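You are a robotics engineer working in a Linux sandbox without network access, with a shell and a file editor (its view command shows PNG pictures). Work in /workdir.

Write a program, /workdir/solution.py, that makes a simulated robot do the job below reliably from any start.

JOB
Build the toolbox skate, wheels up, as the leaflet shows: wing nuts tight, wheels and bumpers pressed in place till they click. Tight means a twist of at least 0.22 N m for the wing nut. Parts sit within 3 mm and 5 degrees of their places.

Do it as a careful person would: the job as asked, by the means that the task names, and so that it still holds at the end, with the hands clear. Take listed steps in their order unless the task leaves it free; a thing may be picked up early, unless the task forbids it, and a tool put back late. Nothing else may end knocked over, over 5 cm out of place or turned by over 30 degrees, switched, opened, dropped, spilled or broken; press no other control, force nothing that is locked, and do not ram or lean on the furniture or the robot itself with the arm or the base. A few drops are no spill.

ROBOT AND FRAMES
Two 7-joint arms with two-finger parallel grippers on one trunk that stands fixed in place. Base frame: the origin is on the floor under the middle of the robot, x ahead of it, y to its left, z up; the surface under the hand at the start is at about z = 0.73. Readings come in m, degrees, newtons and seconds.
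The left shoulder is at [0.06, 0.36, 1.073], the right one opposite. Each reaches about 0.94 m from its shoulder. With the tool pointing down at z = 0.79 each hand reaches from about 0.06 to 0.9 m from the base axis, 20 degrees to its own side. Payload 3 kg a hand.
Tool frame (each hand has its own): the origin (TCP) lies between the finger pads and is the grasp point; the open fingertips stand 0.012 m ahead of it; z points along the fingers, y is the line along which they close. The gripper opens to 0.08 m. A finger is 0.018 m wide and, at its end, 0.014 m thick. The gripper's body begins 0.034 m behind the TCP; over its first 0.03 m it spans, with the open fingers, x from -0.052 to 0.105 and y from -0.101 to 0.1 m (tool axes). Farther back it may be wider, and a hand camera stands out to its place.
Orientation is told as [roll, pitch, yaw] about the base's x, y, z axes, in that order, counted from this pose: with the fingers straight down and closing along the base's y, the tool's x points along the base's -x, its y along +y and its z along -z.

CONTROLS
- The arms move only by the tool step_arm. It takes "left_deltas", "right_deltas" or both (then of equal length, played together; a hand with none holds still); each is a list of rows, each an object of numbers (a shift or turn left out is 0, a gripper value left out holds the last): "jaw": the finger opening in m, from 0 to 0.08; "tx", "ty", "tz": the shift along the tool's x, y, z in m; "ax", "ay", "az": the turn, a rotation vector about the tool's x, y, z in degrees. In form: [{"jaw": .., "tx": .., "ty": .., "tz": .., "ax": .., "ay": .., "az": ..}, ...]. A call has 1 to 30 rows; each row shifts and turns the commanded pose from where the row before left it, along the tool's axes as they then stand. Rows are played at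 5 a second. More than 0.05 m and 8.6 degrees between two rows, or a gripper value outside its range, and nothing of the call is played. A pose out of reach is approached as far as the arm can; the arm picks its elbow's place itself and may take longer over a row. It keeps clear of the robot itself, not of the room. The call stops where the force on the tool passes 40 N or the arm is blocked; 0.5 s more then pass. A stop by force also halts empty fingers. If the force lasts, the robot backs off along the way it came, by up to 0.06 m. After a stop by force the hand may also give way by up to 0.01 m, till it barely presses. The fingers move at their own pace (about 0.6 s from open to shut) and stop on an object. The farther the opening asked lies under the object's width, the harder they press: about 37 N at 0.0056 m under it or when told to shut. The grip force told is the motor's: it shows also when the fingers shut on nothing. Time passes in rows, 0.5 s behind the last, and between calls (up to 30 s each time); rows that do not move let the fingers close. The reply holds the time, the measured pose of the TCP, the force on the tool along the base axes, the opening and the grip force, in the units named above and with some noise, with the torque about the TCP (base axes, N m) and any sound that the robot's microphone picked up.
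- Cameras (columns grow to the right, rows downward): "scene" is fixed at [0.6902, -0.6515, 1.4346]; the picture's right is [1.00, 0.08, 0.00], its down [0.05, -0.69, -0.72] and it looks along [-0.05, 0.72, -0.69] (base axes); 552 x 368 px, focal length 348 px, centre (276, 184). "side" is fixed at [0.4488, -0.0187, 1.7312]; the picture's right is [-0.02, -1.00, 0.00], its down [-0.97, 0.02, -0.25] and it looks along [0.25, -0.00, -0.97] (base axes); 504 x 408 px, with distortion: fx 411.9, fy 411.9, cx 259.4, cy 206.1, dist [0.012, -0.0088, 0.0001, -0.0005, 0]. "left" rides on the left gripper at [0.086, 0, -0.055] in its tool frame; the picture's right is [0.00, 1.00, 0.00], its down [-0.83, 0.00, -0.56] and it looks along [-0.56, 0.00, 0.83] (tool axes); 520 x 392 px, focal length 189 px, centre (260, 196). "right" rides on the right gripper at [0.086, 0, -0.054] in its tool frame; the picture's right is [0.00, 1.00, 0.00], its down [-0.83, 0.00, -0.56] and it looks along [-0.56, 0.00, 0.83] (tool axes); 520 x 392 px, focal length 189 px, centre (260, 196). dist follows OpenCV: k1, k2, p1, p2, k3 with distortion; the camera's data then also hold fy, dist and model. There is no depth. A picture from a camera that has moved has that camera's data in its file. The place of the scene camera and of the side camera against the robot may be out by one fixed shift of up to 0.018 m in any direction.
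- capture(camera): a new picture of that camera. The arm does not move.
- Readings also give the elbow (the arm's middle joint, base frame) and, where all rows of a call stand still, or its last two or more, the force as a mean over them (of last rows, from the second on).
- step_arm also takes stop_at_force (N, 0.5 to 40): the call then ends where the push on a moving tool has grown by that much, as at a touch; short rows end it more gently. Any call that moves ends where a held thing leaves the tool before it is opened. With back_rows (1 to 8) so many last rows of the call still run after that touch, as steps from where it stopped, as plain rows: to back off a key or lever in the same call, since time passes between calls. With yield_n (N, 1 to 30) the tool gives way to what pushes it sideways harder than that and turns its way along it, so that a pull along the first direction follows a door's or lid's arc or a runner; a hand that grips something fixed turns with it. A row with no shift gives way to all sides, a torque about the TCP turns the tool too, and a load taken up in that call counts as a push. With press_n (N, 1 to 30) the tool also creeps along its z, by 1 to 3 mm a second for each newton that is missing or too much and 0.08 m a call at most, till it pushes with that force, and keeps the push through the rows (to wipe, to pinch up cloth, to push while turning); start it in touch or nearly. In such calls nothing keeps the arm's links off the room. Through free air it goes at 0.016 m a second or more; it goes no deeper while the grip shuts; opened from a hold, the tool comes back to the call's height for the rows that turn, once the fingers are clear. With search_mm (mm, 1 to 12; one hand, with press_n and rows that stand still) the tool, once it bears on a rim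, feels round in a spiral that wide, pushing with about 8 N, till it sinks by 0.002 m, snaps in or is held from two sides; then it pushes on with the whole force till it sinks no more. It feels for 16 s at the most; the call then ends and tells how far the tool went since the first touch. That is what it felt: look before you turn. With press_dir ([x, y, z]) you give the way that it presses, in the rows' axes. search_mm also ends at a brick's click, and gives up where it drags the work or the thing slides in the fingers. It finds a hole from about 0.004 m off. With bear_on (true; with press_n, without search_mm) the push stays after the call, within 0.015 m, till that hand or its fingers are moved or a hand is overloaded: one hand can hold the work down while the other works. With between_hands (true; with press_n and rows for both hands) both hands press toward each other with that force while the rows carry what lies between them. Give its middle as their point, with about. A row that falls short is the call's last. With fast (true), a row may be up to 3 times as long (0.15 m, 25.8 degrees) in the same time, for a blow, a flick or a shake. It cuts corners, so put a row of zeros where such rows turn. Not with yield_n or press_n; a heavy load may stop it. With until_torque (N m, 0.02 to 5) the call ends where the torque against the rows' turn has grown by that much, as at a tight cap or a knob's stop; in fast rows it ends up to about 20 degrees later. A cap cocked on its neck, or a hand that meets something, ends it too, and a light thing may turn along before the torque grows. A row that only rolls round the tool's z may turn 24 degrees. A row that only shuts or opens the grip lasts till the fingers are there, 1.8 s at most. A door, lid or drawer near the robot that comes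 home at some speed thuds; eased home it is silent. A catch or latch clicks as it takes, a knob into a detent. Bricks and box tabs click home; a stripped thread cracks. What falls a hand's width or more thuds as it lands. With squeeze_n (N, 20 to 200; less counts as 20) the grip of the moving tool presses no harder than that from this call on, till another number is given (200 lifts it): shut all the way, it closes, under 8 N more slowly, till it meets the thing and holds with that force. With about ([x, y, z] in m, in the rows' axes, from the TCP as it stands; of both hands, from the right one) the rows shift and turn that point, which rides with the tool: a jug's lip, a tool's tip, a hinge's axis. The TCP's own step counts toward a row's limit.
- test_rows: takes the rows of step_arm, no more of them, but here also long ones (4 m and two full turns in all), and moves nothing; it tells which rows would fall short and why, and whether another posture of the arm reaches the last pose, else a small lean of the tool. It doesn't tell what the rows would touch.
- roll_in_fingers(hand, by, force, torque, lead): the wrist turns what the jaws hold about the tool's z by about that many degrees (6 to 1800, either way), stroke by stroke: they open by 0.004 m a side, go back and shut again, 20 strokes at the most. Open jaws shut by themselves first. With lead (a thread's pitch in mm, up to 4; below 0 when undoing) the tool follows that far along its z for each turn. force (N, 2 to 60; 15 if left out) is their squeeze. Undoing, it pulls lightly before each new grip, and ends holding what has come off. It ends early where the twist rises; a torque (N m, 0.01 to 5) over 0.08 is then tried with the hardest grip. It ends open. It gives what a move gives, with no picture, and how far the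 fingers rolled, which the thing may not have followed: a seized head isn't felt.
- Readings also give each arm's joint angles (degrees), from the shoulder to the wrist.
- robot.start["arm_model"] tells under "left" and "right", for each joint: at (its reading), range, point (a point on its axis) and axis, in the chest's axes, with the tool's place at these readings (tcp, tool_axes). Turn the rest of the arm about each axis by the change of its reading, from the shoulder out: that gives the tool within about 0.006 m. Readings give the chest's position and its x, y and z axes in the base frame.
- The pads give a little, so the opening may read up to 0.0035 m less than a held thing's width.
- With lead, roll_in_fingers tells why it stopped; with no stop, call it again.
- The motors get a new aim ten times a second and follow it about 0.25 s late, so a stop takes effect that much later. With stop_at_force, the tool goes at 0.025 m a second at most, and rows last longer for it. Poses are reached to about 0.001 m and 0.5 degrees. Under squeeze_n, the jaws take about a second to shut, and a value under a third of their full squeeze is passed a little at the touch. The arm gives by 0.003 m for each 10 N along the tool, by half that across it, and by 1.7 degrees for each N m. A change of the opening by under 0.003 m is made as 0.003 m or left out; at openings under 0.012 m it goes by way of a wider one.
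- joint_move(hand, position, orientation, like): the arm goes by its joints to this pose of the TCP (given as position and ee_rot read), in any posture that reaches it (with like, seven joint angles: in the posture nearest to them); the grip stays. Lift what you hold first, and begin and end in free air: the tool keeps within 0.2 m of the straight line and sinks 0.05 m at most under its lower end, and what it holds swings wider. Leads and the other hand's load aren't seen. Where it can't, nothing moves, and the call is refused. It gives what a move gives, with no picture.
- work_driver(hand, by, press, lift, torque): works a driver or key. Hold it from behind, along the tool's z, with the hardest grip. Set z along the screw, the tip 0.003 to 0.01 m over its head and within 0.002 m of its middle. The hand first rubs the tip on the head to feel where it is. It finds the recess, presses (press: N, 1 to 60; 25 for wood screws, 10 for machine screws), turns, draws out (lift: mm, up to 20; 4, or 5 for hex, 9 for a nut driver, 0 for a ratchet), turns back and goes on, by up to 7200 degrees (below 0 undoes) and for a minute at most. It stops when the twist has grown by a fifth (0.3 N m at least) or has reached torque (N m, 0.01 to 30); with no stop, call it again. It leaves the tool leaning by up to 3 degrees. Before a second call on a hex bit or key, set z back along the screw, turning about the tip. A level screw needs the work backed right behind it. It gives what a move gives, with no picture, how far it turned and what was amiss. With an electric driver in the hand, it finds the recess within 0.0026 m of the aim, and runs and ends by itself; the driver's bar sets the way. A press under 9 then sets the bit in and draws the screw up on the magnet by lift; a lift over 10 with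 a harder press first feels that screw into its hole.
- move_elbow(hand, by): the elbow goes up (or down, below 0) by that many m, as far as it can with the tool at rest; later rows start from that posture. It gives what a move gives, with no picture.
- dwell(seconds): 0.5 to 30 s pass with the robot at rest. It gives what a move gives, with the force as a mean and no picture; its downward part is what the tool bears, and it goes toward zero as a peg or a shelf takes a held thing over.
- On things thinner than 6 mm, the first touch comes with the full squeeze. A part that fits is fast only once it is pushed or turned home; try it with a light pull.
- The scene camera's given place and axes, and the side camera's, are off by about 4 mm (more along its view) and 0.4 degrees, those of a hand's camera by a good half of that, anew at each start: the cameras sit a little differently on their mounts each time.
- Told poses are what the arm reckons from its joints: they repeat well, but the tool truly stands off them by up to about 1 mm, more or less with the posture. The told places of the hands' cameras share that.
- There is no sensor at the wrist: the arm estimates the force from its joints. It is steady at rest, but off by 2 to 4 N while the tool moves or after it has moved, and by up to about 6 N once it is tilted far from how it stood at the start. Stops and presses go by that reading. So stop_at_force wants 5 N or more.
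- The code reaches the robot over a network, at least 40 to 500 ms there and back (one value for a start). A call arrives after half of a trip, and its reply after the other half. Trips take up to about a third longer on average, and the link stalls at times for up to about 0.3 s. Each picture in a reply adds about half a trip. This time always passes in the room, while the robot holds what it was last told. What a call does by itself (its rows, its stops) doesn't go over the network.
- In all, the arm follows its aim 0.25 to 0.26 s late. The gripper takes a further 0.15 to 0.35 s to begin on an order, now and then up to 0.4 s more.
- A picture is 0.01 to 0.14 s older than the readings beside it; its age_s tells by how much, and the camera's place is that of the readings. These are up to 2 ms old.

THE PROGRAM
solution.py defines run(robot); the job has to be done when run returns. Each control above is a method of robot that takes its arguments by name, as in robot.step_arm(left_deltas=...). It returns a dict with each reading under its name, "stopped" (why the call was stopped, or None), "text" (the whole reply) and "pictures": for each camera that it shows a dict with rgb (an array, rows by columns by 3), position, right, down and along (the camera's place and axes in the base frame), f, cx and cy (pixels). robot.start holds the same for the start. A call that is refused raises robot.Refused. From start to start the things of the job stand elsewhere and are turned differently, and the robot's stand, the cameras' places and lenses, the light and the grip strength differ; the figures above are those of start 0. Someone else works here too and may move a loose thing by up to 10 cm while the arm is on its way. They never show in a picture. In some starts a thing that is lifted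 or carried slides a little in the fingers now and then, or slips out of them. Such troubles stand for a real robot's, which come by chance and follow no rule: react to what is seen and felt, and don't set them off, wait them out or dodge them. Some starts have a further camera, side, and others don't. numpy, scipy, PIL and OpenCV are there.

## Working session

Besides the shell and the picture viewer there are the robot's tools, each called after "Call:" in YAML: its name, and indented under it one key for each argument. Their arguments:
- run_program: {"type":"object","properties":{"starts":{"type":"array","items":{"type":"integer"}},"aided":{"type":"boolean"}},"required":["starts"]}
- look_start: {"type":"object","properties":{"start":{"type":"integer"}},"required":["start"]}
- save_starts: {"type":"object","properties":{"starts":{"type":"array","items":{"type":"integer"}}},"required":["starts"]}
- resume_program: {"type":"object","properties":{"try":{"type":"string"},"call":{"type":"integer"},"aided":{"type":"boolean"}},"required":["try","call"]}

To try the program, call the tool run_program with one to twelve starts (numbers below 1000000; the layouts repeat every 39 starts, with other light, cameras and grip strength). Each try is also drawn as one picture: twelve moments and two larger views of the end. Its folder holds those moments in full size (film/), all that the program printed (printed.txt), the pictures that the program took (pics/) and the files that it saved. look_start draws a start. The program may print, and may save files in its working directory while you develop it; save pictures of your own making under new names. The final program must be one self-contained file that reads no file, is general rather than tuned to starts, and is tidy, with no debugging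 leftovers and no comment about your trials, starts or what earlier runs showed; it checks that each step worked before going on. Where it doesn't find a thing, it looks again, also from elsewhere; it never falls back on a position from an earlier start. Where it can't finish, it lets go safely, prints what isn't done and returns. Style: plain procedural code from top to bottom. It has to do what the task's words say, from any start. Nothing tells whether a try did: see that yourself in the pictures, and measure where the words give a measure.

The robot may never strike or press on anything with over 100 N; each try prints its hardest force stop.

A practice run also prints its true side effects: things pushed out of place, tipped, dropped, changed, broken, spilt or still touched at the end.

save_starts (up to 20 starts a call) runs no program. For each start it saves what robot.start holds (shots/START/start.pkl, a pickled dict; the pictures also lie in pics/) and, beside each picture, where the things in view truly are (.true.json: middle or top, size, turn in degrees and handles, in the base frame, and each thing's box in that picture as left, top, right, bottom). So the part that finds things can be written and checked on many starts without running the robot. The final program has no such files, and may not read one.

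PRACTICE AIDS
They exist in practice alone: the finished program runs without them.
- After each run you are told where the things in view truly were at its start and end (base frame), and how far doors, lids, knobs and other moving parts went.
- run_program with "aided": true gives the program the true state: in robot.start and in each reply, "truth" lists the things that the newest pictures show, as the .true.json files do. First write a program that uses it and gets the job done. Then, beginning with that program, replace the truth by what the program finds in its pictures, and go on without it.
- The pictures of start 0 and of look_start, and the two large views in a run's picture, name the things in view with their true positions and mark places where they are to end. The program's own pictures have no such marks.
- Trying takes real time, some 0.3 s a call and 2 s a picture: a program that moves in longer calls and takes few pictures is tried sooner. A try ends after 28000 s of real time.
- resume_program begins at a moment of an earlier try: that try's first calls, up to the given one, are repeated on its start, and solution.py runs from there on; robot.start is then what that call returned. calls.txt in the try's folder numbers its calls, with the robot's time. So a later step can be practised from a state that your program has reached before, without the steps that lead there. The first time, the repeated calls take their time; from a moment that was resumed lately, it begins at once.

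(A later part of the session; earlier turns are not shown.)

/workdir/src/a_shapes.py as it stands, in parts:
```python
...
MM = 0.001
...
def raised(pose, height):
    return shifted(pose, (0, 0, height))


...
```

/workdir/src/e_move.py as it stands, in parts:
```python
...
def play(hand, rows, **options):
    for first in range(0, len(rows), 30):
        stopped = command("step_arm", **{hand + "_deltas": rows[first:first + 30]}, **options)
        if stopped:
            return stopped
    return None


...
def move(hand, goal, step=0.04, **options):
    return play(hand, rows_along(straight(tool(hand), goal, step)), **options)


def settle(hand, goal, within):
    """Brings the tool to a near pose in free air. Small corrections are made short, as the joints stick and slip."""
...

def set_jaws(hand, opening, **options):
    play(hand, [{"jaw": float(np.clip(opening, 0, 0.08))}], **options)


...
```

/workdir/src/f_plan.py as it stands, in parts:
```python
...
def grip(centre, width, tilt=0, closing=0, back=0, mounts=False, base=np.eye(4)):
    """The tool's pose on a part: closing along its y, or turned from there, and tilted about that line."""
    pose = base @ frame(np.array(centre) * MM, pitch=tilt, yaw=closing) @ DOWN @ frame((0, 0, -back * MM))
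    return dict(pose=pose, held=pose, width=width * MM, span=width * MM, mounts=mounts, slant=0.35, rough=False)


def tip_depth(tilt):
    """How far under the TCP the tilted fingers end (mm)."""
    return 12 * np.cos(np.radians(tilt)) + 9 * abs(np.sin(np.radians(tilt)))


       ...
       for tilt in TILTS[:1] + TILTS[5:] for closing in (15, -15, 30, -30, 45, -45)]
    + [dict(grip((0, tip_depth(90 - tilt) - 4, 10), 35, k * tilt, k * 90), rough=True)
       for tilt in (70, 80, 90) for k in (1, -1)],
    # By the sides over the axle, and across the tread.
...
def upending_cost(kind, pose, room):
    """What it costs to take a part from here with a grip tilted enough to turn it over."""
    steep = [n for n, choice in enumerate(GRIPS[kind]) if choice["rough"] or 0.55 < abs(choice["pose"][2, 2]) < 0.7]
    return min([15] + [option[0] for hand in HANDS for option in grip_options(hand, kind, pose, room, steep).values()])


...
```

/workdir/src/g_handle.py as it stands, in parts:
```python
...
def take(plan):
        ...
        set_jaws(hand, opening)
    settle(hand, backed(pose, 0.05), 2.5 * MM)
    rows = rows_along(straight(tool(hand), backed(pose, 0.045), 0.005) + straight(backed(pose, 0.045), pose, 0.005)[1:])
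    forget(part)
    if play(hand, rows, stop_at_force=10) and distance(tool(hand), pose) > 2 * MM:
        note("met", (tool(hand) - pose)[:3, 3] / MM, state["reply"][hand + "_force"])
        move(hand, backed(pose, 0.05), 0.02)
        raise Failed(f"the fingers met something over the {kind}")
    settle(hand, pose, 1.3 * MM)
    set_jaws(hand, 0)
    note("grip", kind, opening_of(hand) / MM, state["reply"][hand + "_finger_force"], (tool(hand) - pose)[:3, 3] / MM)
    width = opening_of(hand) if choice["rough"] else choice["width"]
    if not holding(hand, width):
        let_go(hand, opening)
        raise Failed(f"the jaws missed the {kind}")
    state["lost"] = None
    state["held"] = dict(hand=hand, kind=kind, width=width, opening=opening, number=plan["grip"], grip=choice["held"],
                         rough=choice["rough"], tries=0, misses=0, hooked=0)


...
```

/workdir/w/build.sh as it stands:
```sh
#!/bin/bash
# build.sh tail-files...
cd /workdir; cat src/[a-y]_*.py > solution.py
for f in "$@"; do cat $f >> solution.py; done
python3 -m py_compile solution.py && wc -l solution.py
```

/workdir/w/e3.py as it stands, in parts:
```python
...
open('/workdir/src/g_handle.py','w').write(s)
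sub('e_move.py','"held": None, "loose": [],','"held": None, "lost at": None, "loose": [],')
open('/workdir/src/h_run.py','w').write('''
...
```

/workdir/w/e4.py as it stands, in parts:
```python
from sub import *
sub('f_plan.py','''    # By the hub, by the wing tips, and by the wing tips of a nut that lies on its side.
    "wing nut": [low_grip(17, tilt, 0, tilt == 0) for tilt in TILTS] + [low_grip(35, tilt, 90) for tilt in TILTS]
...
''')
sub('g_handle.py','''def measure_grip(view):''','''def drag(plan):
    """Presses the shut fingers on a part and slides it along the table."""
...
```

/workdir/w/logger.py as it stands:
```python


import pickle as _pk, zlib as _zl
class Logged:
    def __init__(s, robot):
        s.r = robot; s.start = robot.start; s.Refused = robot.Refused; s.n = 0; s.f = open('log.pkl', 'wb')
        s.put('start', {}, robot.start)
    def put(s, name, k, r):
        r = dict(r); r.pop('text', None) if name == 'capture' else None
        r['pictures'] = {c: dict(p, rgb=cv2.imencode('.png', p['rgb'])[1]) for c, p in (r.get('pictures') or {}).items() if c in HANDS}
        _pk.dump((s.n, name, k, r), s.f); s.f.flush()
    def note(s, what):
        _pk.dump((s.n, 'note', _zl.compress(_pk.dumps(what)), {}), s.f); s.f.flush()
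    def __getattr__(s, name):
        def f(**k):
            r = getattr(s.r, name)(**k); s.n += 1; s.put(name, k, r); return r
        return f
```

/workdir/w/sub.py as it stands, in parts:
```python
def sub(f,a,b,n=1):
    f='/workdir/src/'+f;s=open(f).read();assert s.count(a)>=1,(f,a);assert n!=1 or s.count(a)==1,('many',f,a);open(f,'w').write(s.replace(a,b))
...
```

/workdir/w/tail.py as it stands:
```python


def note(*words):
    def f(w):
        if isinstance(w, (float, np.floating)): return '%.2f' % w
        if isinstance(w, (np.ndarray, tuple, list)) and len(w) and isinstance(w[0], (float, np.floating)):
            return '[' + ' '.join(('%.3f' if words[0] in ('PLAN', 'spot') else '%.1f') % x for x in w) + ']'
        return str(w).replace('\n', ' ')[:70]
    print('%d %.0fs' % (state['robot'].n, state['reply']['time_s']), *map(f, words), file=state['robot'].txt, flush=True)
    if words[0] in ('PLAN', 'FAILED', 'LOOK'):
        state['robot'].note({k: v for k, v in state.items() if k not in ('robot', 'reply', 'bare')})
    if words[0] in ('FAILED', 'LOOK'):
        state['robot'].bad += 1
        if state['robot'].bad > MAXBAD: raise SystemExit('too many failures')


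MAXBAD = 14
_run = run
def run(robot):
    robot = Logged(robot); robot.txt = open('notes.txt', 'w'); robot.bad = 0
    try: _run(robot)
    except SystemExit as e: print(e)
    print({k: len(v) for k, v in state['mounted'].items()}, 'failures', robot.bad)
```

Call:
resume_program:
  try: "026_start139"
  call: 296

```text
start 139: the program ran to its end; ended at 891 s after 36 calls; force stops 2, the hardest at 50 N; side effects: none; picture: runs/031_start139/film.png
truly, at the start (base frame, m): wheel fork middle [0.826, 0.306, 0.751], turned 173.0 degrees; wheel fork middle [0.472, 0.25, 0.751], turned -154.0 degrees; wheel fork middle [0.743, 0.369, 0.751], turned 16.0 degrees; wheel fork middle [0.699, 0.232, 0.751], turned 155.0 degrees; wing nut middle [0.71, -0.172, 0.739], turned -138.0 degrees; wing nut middle [0.626, -0.234, 0.739], turned -7.0 degrees; wing nut middle [0.785, -0.16, 0.739], turned 42.0 degrees; wing nut middle [0.73, -0.401, 0.739], turned -135.0 degrees; skate wheel middle [0.601, 0.211, 0.75], turned -144.0 degrees; skate wheel middle [0.738, 0.054, 0.76], turned -84.0 degrees; skate wheel middle [0.431, 0.016, 0.75], turned 96.0 degrees; skate wheel middle [0.695, -0.278, 0.75], turned -50.0 degrees; corner bumper middle [0.5, -0.375, 0.737], turned 92.0 degrees; corner bumper middle [0.53, -0.288, 0.737], turned 6.0 degrees; corner bumper middle [0.835, -0.293, 0.737], turned -24.0 degrees; corner bumper middle [0.858, -0.376, 0.737], turned -65.0 degrees
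truly, at the end (base frame, m): wheel fork middle [0.555, 0.077, 0.759], turned 0.0 degrees; wheel fork middle [0.552, -0.098, 0.759], turned 180.0 degrees; wheel fork middle [0.636, 0.076, 0.759], turned -1.0 degrees; wheel fork middle [0.634, -0.098, 0.759], turned 180.0 degrees; wing nut middle [0.553, -0.066, 0.751], turned 149.0 degrees; wing nut middle [0.418, 0.159, 0.738], turned -64.0 degrees; wing nut middle [0.636, 0.044, 0.751], turned 122.0 degrees; wing nut middle [0.635, -0.066, 0.751], turned -33.0 degrees; skate wheel middle [0.601, 0.211, 0.75], turned -144.0 degrees; skate wheel middle [0.738, 0.054, 0.76], turned -84.0 degrees; skate wheel middle [0.431, 0.016, 0.75], turned 96.0 degrees; skate wheel middle [0.695, -0.278, 0.75], turned -50.0 degrees; corner bumper middle [0.5, -0.375, 0.737], turned 92.0 degrees; corner bumper middle [0.53, -0.288, 0.737], turned 6.0 degrees; corner bumper middle [0.835, -0.293, 0.737], turned -24.0 degrees; corner bumper middle [0.858, -0.376, 0.737], turned -65.0 degrees
026_start139 296
0 818s PLAN wing nut left None 80 12.71 [0.411 0.151 0.739]
1 824s elbow 40.19 [-37.3 41.8 62.8 136.8 -47.1 56.4 -145.7]
2 825s elbow 15.67 [-9.4 22.8 37.2 139.5 -20.2 44.1 -164.3] [-0.5 0.1 0.6]
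3 825s refind wing nut 0.73 [0.1 -0.2 0.2] 1.31
5 830s grip wing nut 29.90 1.30 [0.1 -0.5 1.7]
6 831s FAILED the jaws missed the wing nut
11 842s spot wing nut [0.408 0.155 0.739] 0.23
16 854s elbow 27.04 [-41.9 26.2 62.1 150.4 -55.9 28.3 -129.9]
17 855s elbow 12.50 [-18.6 14.5 42.6 153.3 -31.3 18.9 -146.8] [-0.3 -0.6 -0.5]
18 855s tumbled 0.29 0.76 [412.2 155.4 738.5] 90.34
18 855s PLAN wing nut left None 82 16.01 [0.412 0.155 0.738]
20 860s refind wing nut 0.76 [-0.3 0.2 0.1] 1.71
22 864s grip wing nut 22.90 0.10 [0.8 -1.0 2.8]
23 866s FAILED the jaws missed the wing nut
27 876s elbow -32.52 [-53.6 -30.7 91.0 151.0 50.8 41.0 74.9]
28 877s elbow -8.25 [-44.4 -7.7 77.4 154.4 15.4 28.5 99.5] [0.6 0.1 0.4]
29 877s spot wing nut [0.415 0.157 0.739] 0.27
34 890s elbow 29.21 [-43.5 28.4 62.8 149.2 -58.2 30.1 -129.1]
35 891s elbow 7.58 [-3.0 12.2 28.4 153.2 -20.5 17.0 -155.2] [0.7 -0.5 -0.1]
36 891s tumbled 0.28 0.76 [417.9 159.2 738.4] 91.11
```

Call:
resume_program:
  try: "026_start139"
  call: 248

```text
start 139: the program ran to its end; ended at 727 s after 16 calls; force stops 1, the hardest at 44 N; side effects: none; picture: runs/032_start139/film.png
truly, at the start (base frame, m): wheel fork middle [0.826, 0.306, 0.751], turned 173.0 degrees; wheel fork middle [0.472, 0.25, 0.751], turned -154.0 degrees; wheel fork middle [0.743, 0.369, 0.751], turned 16.0 degrees; wheel fork middle [0.699, 0.232, 0.751], turned 155.0 degrees; wing nut middle [0.71, -0.172, 0.739], turned -138.0 degrees; wing nut middle [0.626, -0.234, 0.739], turned -7.0 degrees; wing nut middle [0.785, -0.16, 0.739], turned 42.0 degrees; wing nut middle [0.73, -0.401, 0.739], turned -135.0 degrees; skate wheel middle [0.601, 0.211, 0.75], turned -144.0 degrees; skate wheel middle [0.738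, 0.054, 0.76], turned -84.0 degrees; skate wheel middle [0.431, 0.016, 0.75], turned 96.0 degrees; skate wheel middle [0.695, -0.278, 0.75], turned -50.0 degrees; corner bumper middle [0.5, -0.375, 0.737], turned 92.0 degrees; corner bumper middle [0.53, -0.288, 0.737], turned 6.0 degrees; corner bumper middle [0.835, -0.293, 0.737], turned -24.0 degrees; corner bumper middle [0.858, -0.376, 0.737], turned -65.0 degrees
truly, at the end (base frame, m): wheel fork middle [0.555, 0.077, 0.759], turned 0.0 degrees; wheel fork middle [0.552, -0.098, 0.759], turned 180.0 degrees; wheel fork middle [0.636, 0.076, 0.759], turned -1.0 degrees; wheel fork middle [0.634, -0.098, 0.759], turned 180.0 degrees; wing nut middle [0.553, -0.066, 0.751], turned 149.0 degrees; wing nut middle [0.412, 0.141, 0.739], turned 117.0 degrees; wing nut middle [0.636, 0.044, 0.751], turned 122.0 degrees; wing nut middle [0.635, -0.066, 0.751], turned -33.0 degrees; skate wheel middle [0.601, 0.211, 0.75], turned -144.0 degrees; skate wheel middle [0.738, 0.054, 0.76], turned -84.0 degrees; skate wheel middle [0.431, 0.016, 0.75], turned 96.0 degrees; skate wheel middle [0.695, -0.278, 0.75], turned -50.0 degrees; corner bumper middle [0.5, -0.375, 0.737], turned 92.0 degrees; corner bumper middle [0.53, -0.288, 0.737], turned 6.0 degrees; corner bumper middle [0.835, -0.293, 0.737], turned -24.0 degrees; corner bumper middle [0.858, -0.376, 0.737], turned -65.0 degrees
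026_start139 248
UPRIGHT after 2
0 690s PLAN wing nut right None 81 11.20 [0.407 -0.103 0.738]
2 694s refind wing nut 0.76 [0.3 0.1 0.0] 0.36
4 699s grip wing nut 12.50 29.60 [-0.5 1.5 3.5]
5 703s elbow -47.21 [19.8 67.1 46.2 76.8 -29.8 81.1 -142.3]
6 704s elbow -5.01 [47.8 54.8 5.5 77.9 6.9 76.4 -161.4] [-0.5 0.5 0.7]
8 708s set down wing nut False 4.19
11 718s unwind [4.0 -9.7 -44.2 141.0 -9.4 46.3 -23.1]
12 720s unwound [-37.9 -6.2 -2.0 140.4 -0.2 45.8 -29.6]
16 727s spot wing nut [0.410 0.142 0.739] 0.77
```

Call:
resume_program:
  try: "026_start128"
  call: 262

```text
start 128: the program ran to its end; ended at 803 s after 25 calls; force stops 1, the hardest at 40 N; side effects: none; picture: runs/033_start128/film.png
truly, at the start (base frame, m): wheel fork middle [0.407, 0.119, 0.751], turned -126.0 degrees; wheel fork middle [0.588, 0.281, 0.751], turned -93.0 degrees; wheel fork middle [0.725, 0.297, 0.751], turned 12.0 degrees; wheel fork middle [0.81, 0.373, 0.751], turned -28.0 degrees; wing nut middle [0.528, -0.242, 0.739], turned 112.0 degrees; wing nut middle [0.603, -0.233, 0.739], turned -46.0 degrees; wing nut middle [0.44, -0.116, 0.739], turned 145.0 degrees; wing nut middle [0.619, -0.321, 0.739], turned 21.0 degrees; skate wheel middle [0.723, 0.053, 0.76], turned -88.0 degrees; skate wheel middle [0.725, -0.017, 0.76], turned -88.0 degrees; skate wheel middle [0.726, -0.125, 0.756], turned -146.0 degrees; skate wheel middle [0.756, -0.211, 0.749], turned -86.0 degrees; corner bumper middle [0.39, -0.009, 0.737], turned -81.0 degrees; corner bumper middle [0.678, -0.312, 0.737], turned -99.0 degrees; corner bumper middle [0.439, -0.184, 0.737], turned -166.0 degrees; corner bumper middle [0.362, -0.252, 0.737], turned -34.0 degrees
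truly, at the end (base frame, m): wheel fork middle [0.554, 0.128, 0.759], turned -1.0 degrees; wheel fork middle [0.552, -0.046, 0.759], turned 179.0 degrees; wheel fork middle [0.636, 0.127, 0.759], turned 0.0 degrees; wheel fork middle [0.633, -0.046, 0.759], turned 180.0 degrees; wing nut middle [0.552, -0.013, 0.751], turned 139.0 degrees; wing nut middle [0.409, 0.122, 0.739], turned -155.0 degrees; wing nut middle [0.634, -0.014, 0.751], turned 159.0 degrees; wing nut middle [0.553, 0.097, 0.751], turned 170.0 degrees; skate wheel middle [0.723, 0.053, 0.76], turned -88.0 degrees; skate wheel middle [0.725, -0.017, 0.76], turned -88.0 degrees; skate wheel middle [0.726, -0.125, 0.756], turned -146.0 degrees; skate wheel middle [0.756, -0.211, 0.749], turned -86.0 degrees; corner bumper middle [0.39, -0.009, 0.737], turned -81.0 degrees; corner bumper middle [0.678, -0.312, 0.737], turned -99.0 degrees; corner bumper middle [0.439, -0.184, 0.737], turned -166.0 degrees; corner bumper middle [0.362, -0.252, 0.737], turned -34.0 degrees
026_start128 262
UPRIGHT after 2
0 744s PLAN wing nut right None 82 11.51 [0.395 0.112 0.739]
1 749s unwind [27.2 -16.4 -66.6 139.9 -20.3 48.4 -14.7]
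2 752s unwound [-38.9 -6.1 -0.9 140.4 -0.3 45.7 -29.6]
4 757s refind wing nut 0.70 [0.1 1.0 -0.2] 1.39
7 762s grip wing nut 23.20 37.60 [-0.3 -0.1 2.1]
8 767s elbow -33.58 [42.0 69.6 32.9 63.0 -47.3 106.1 -10.9]
9 768s elbow -17.41 [50.9 65.3 17.1 64.4 -34.9 100.6 -15.9] [0.1 0.7 -0.1]
11 772s set down wing nut False 0.10
13 780s unwind [-4.7 -7.2 -35.2 140.2 -5.8 46.0 -25.5]
14 781s unwound [-37.9 -6.2 -1.9 140.4 -0.2 45.8 -29.6]
18 789s spot wing nut [0.410 0.120 0.739] 0.65
23 801s elbow 40.47 [-43.7 39.6 68.0 145.2 -67.6 39.7 -139.7]
24 803s elbow 9.15 [-0.4 14.3 30.3 150.3 -22.6 18.6 -169.5] [0.1 0.0 -0.3]
25 803s tumbled 0.69 0.69 [409.6 120.6 740.3] 0.94
```

Call:
resume_program:
  try: "026_start142"
  call: 468

```text
start 142: the program ran to its end; ended at 1370 s after 15 calls; force stops 0; side effects: none; picture: runs/034_start142/film.png
truly, at the start (base frame, m): wheel fork middle [0.694, 0.31, 0.751], turned -170.0 degrees; wheel fork middle [0.592, 0.287, 0.751], turned 96.0 degrees; wheel fork middle [0.743, 0.108, 0.751], turned 87.0 degrees; wheel fork middle [0.718, 0.202, 0.751], turned 69.0 degrees; wing nut middle [0.499, -0.295, 0.739], turned -115.0 degrees; wing nut middle [0.447, -0.191, 0.739], turned 7.0 degrees; wing nut middle [0.661, -0.273, 0.739], turned 173.0 degrees; wing nut middle [0.378, -0.406, 0.739], turned -141.0 degrees; skate wheel middle [0.892, 0.253, 0.75], turned -142.0 degrees; skate wheel middle [0.748, -0.399, 0.75], turned -76.0 degrees; skate wheel middle [0.512, 0.194, 0.75], turned -6.0 degrees; skate wheel middle [0.559, -0.384, 0.75], turned -113.0 degrees; corner bumper middle [0.781, -0.304, 0.737], turned -5.0 degrees; corner bumper middle [0.851, -0.412, 0.737], turned -171.0 degrees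; corner bumper middle [0.66, -0.432, 0.737], turned -93.0 degrees; corner bumper middle [0.416, -0.257, 0.737], turned -81.0 degrees
truly, at the end (base frame, m): wheel fork middle [0.565, -0.146, 0.759], turned -178.0 degrees; wheel fork middle [0.647, -0.142, 0.759], turned -178.0 degrees; wheel fork middle [0.558, 0.028, 0.759], turned 2.0 degrees; wheel fork middle [0.64, 0.032, 0.759], turned 2.0 degrees; wing nut middle [0.646, -0.11, 0.751], turned -37.0 degrees; wing nut middle [0.406, -0.082, 0.739], turned 178.0 degrees; wing nut middle [0.56, -0.003, 0.751], turned 149.0 degrees; wing nut middle [0.642, 0.0, 0.751], turned 14.0 degrees; skate wheel middle [0.892, 0.253, 0.75], turned -142.0 degrees; skate wheel middle [0.748, -0.399, 0.75], turned -76.0 degrees; skate wheel middle [0.512, 0.194, 0.75], turned -6.0 degrees; skate wheel middle [0.559, -0.384, 0.75], turned -113.0 degrees; corner bumper middle [0.781, -0.304, 0.737], turned -5.0 degrees; corner bumper middle [0.851, -0.412, 0.737], turned -171.0 degrees; corner bumper middle [0.66, -0.432, 0.737], turned -93.0 degrees; corner bumper middle [0.416, -0.257, 0.737], turned -81.0 degrees
026_start142 468
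UPRIGHT after 3
0 1334s PLAN wing nut left None 84 13.79 [0.392 -0.042 0.739]
1 1340s unwind [33.5 -19.5 -72.7 139.2 -24.5 49.5 -11.8]
2 1343s unwound [-37.9 -6.1 -1.9 140.4 -0.2 45.8 -29.6]
4 1348s refind wing nut 0.68 [0.9 1.0 -0.0] 1.34
7 1353s grip wing nut 22.70 26.00 [1.1 -0.1 3.8]
8 1357s elbow 28.28 [40.6 64.1 28.8 73.2 -44.0 101.1 -10.3]
9 1358s elbow 12.47 [51.3 60.3 12.7 74.2 -31.9 95.5 -16.0] [-0.9 0.4 -4.1]
10 1361s FAILED the wing nut has left the fingers
15 1370s spot wing nut [0.405 -0.080 0.739] 0.72
```

```bash
cd /workdir/src && cat > /tmp/e1.py <<'EOF'
from sub import *
sub('f_plan.py', '''    + [dict(grip((0, tip_depth(90 - tilt) - 4, 10), 35, k * tilt, k * 90), rough=True)
''', '''    + [dict(grip((0, tip_depth(90 - tilt) - 6.8, 11), 35, k * tilt, k * 90), rough=True, dips=True)
''')
sub('f_plan.py', 'slant=0.35, rough=False)', 'slant=0.35, rough=False, dips=False)')
sub('f_plan.py', 'if choice["rough"] or 0.55', 'if choice["dips"] or 0.55')
sub('g_handle.py', '''    settle(hand, pose, 1.3 * MM)
    set_jaws(hand, 0)
''', '''    settle(hand, pose, 1.3 * MM)
    if choice["dips"]:  # One wing's tip lies on the table, so the fingertips go right down to it.
        move(hand, raised(pose, -4 * MM), 0.5 * MM, stop_at_force=5)
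    if set_jaws(hand, 0):
        set_jaws(hand, 0)
''')
sub('e_move.py', '''def set_jaws(hand, opening, **options):
    play(hand, [{"jaw": float(np.clip(opening, 0, 0.08))}], **options)''', '''def set_jaws(hand, opening):
    return play(hand, [{"jaw": float(np.clip(opening, 0, 0.08))}])''')
EOF
PYTHONPATH=/workdir/w python3 /tmp/e1.py; grep -n "set_jaws(.*=" *.py; cd ..; w/build.sh w/logger.py w/tail.py w/x3.py
```

```text
2099 solution.py
```

Call:
resume_program:
  try: "026_start139"
  call: 296

```text
start 139: the program ran to its end; ended at 854 s after 14 calls; force stops 0; side effects: none; picture: runs/035_start139/film.png
truly, at the start (base frame, m): wheel fork middle [0.826, 0.306, 0.751], turned 173.0 degrees; wheel fork middle [0.472, 0.25, 0.751], turned -154.0 degrees; wheel fork middle [0.743, 0.369, 0.751], turned 16.0 degrees; wheel fork middle [0.699, 0.232, 0.751], turned 155.0 degrees; wing nut middle [0.71, -0.172, 0.739], turned -138.0 degrees; wing nut middle [0.626, -0.234, 0.739], turned -7.0 degrees; wing nut middle [0.785, -0.16, 0.739], turned 42.0 degrees; wing nut middle [0.73, -0.401, 0.739], turned -135.0 degrees; skate wheel middle [0.601, 0.211, 0.75], turned -144.0 degrees; skate wheel middle [0.738, 0.054, 0.76], turned -84.0 degrees; skate wheel middle [0.431, 0.016, 0.75], turned 96.0 degrees; skate wheel middle [0.695, -0.278, 0.75], turned -50.0 degrees; corner bumper middle [0.5, -0.375, 0.737], turned 92.0 degrees; corner bumper middle [0.53, -0.288, 0.737], turned 6.0 degrees; corner bumper middle [0.835, -0.293, 0.737], turned -24.0 degrees; corner bumper middle [0.858, -0.376, 0.737], turned -65.0 degrees
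truly, at the end (base frame, m): wheel fork middle [0.555, 0.077, 0.759], turned 0.0 degrees; wheel fork middle [0.552, -0.098, 0.759], turned 180.0 degrees; wheel fork middle [0.636, 0.076, 0.759], turned -1.0 degrees; wheel fork middle [0.634, -0.098, 0.759], turned 180.0 degrees; wing nut middle [0.553, -0.066, 0.751], turned 149.0 degrees; wing nut middle [0.42, 0.142, 0.739], turned -6.0 degrees; wing nut middle [0.636, 0.044, 0.751], turned 122.0 degrees; wing nut middle [0.635, -0.066, 0.751], turned -33.0 degrees; skate wheel middle [0.601, 0.211, 0.75], turned -144.0 degrees; skate wheel middle [0.738, 0.054, 0.76], turned -84.0 degrees; skate wheel middle [0.431, 0.016, 0.75], turned 96.0 degrees; skate wheel middle [0.695, -0.278, 0.75], turned -50.0 degrees; corner bumper middle [0.5, -0.375, 0.737], turned 92.0 degrees; corner bumper middle [0.53, -0.288, 0.737], turned 6.0 degrees; corner bumper middle [0.835, -0.293, 0.737], turned -24.0 degrees; corner bumper middle [0.858, -0.376, 0.737], turned -65.0 degrees
026_start139 296
UPRIGHT after 2
0 818s PLAN wing nut left None 80 13.47 [0.411 0.151 0.739]
1 824s elbow 40.43 [-36.5 42.1 62.2 136.3 -47.3 56.6 -145.6]
2 826s elbow 1.98 [24.9 18.5 5.3 139.7 -2.1 41.7 -177.5] [-0.6 -0.1 -0.0]
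3 826s refind wing nut 0.76 [-0.3 -0.3 0.1] 1.05
6 833s grip wing nut 15.40 29.90 [2.3 0.5 2.9]
9 845s set down wing nut False -2.05
14 854s spot wing nut [0.418 0.142 0.739] 0.76
```

Call:
resume_program:
  try: "026_start139"
  call: 248

```text
start 139: the program ran to its end; ended at 710 s after 11 calls; force stops 0; side effects: none; picture: runs/036_start139/film.png
truly, at the start (base frame, m): wheel fork middle [0.826, 0.306, 0.751], turned 173.0 degrees; wheel fork middle [0.472, 0.25, 0.751], turned -154.0 degrees; wheel fork middle [0.743, 0.369, 0.751], turned 16.0 degrees; wheel fork middle [0.699, 0.232, 0.751], turned 155.0 degrees; wing nut middle [0.71, -0.172, 0.739], turned -138.0 degrees; wing nut middle [0.626, -0.234, 0.739], turned -7.0 degrees; wing nut middle [0.785, -0.16, 0.739], turned 42.0 degrees; wing nut middle [0.73, -0.401, 0.739], turned -135.0 degrees; skate wheel middle [0.601, 0.211, 0.75], turned -144.0 degrees; skate wheel middle [0.738, 0.054, 0.76], turned -84.0 degrees; skate wheel middle [0.431, 0.016, 0.75], turned 96.0 degrees; skate wheel middle [0.695, -0.278, 0.75], turned -50.0 degrees; corner bumper middle [0.5, -0.375, 0.737], turned 92.0 degrees; corner bumper middle [0.53, -0.288, 0.737], turned 6.0 degrees; corner bumper middle [0.835, -0.293, 0.737], turned -24.0 degrees; corner bumper middle [0.858, -0.376, 0.737], turned -65.0 degrees
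truly, at the end (base frame, m): wheel fork middle [0.555, 0.077, 0.759], turned 0.0 degrees; wheel fork middle [0.552, -0.098, 0.759], turned 180.0 degrees; wheel fork middle [0.636, 0.076, 0.759], turned -1.0 degrees; wheel fork middle [0.634, -0.098, 0.759], turned 180.0 degrees; wing nut middle [0.553, -0.066, 0.751], turned 149.0 degrees; wing nut middle [0.427, -0.118, 0.739], turned 97.0 degrees; wing nut middle [0.636, 0.044, 0.751], turned 122.0 degrees; wing nut middle [0.635, -0.066, 0.751], turned -33.0 degrees; skate wheel middle [0.601, 0.211, 0.75], turned -144.0 degrees; skate wheel middle [0.738, 0.054, 0.76], turned -84.0 degrees; skate wheel middle [0.431, 0.016, 0.75], turned 96.0 degrees; skate wheel middle [0.695, -0.278, 0.75], turned -50.0 degrees; corner bumper middle [0.5, -0.375, 0.737], turned 92.0 degrees; corner bumper middle [0.53, -0.288, 0.737], turned 6.0 degrees; corner bumper middle [0.835, -0.293, 0.737], turned -24.0 degrees; corner bumper middle [0.858, -0.376, 0.737], turned -65.0 degrees
026_start139 248
UPRIGHT after 2
0 690s PLAN wing nut right None 81 11.22 [0.407 -0.103 0.738]
2 694s refind wing nut 0.75 [0.1 0.1 0.0] 0.58
6 702s grip wing nut 0.00 23.40 [-0.7 -0.3 -1.2]
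7 704s FAILED the jaws missed the wing nut
11 710s spot wing nut [0.428 -0.118 0.739] 0.78
```

Call:
resume_program:
  try: "026_start128"
  call: 262

```text
start 128: the program ran to its end; ended at 791 s after 19 calls; force stops 1, the hardest at 47 N; side effects: none; picture: runs/037_start128/film.png
truly, at the start (base frame, m): wheel fork middle [0.407, 0.119, 0.751], turned -126.0 degrees; wheel fork middle [0.588, 0.281, 0.751], turned -93.0 degrees; wheel fork middle [0.725, 0.297, 0.751], turned 12.0 degrees; wheel fork middle [0.81, 0.373, 0.751], turned -28.0 degrees; wing nut middle [0.528, -0.242, 0.739], turned 112.0 degrees; wing nut middle [0.603, -0.233, 0.739], turned -46.0 degrees; wing nut middle [0.44, -0.116, 0.739], turned 145.0 degrees; wing nut middle [0.619, -0.321, 0.739], turned 21.0 degrees; skate wheel middle [0.723, 0.053, 0.76], turned -88.0 degrees; skate wheel middle [0.725, -0.017, 0.76], turned -88.0 degrees; skate wheel middle [0.726, -0.125, 0.756], turned -146.0 degrees; skate wheel middle [0.756, -0.211, 0.749], turned -86.0 degrees; corner bumper middle [0.39, -0.009, 0.737], turned -81.0 degrees; corner bumper middle [0.678, -0.312, 0.737], turned -99.0 degrees; corner bumper middle [0.439, -0.184, 0.737], turned -166.0 degrees; corner bumper middle [0.362, -0.252, 0.737], turned -34.0 degrees
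truly, at the end (base frame, m): wheel fork middle [0.554, 0.128, 0.759], turned -1.0 degrees; wheel fork middle [0.552, -0.046, 0.759], turned 179.0 degrees; wheel fork middle [0.636, 0.127, 0.759], turned 0.0 degrees; wheel fork middle [0.633, -0.046, 0.759], turned 180.0 degrees; wing nut middle [0.552, -0.013, 0.751], turned 139.0 degrees; wing nut middle [0.428, 0.129, 0.739], turned -114.0 degrees; wing nut middle [0.634, -0.014, 0.751], turned 159.0 degrees; wing nut middle [0.553, 0.097, 0.751], turned 170.0 degrees; skate wheel middle [0.723, 0.053, 0.76], turned -88.0 degrees; skate wheel middle [0.725, -0.017, 0.76], turned -88.0 degrees; skate wheel middle [0.726, -0.125, 0.756], turned -146.0 degrees; skate wheel middle [0.756, -0.211, 0.749], turned -86.0 degrees; corner bumper middle [0.39, -0.009, 0.737], turned -81.0 degrees; corner bumper middle [0.678, -0.312, 0.737], turned -99.0 degrees; corner bumper middle [0.439, -0.184, 0.737], turned -166.0 degrees; corner bumper middle [0.362, -0.252, 0.737], turned -34.0 degrees
026_start128 262
UPRIGHT after 2
0 744s PLAN wing nut right None 82 11.74 [0.395 0.112 0.739]
1 749s unwind [27.2 -16.2 -66.5 139.7 -20.2 48.8 -14.6]
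2 752s unwound [-39.2 -6.1 -0.6 140.4 0.0 45.8 -29.7]
4 757s refind wing nut 0.71 [0.0 1.2 -0.2] 1.01
8 765s grip wing nut 14.90 36.40 [0.5 1.0 5.2]
9 770s elbow -33.05 [41.8 69.1 32.5 64.0 -46.9 105.6 -10.9]
10 771s elbow -17.01 [50.6 64.6 16.9 66.1 -34.7 99.8 -15.6] [-0.7 -0.6 -1.0]
12 775s set down wing nut False 2.73
14 782s unwind [-3.8 -8.2 -36.3 140.8 -6.3 46.0 -25.3]
15 784s unwound [-37.5 -6.2 -2.3 140.5 -0.6 45.7 -29.3]
19 791s spot wing nut [0.428 0.127 0.739] 0.69
```

```bash
cd /workdir && w/build.sh w/logger.py w/tail.py
```

```text
2062 solution.py
```

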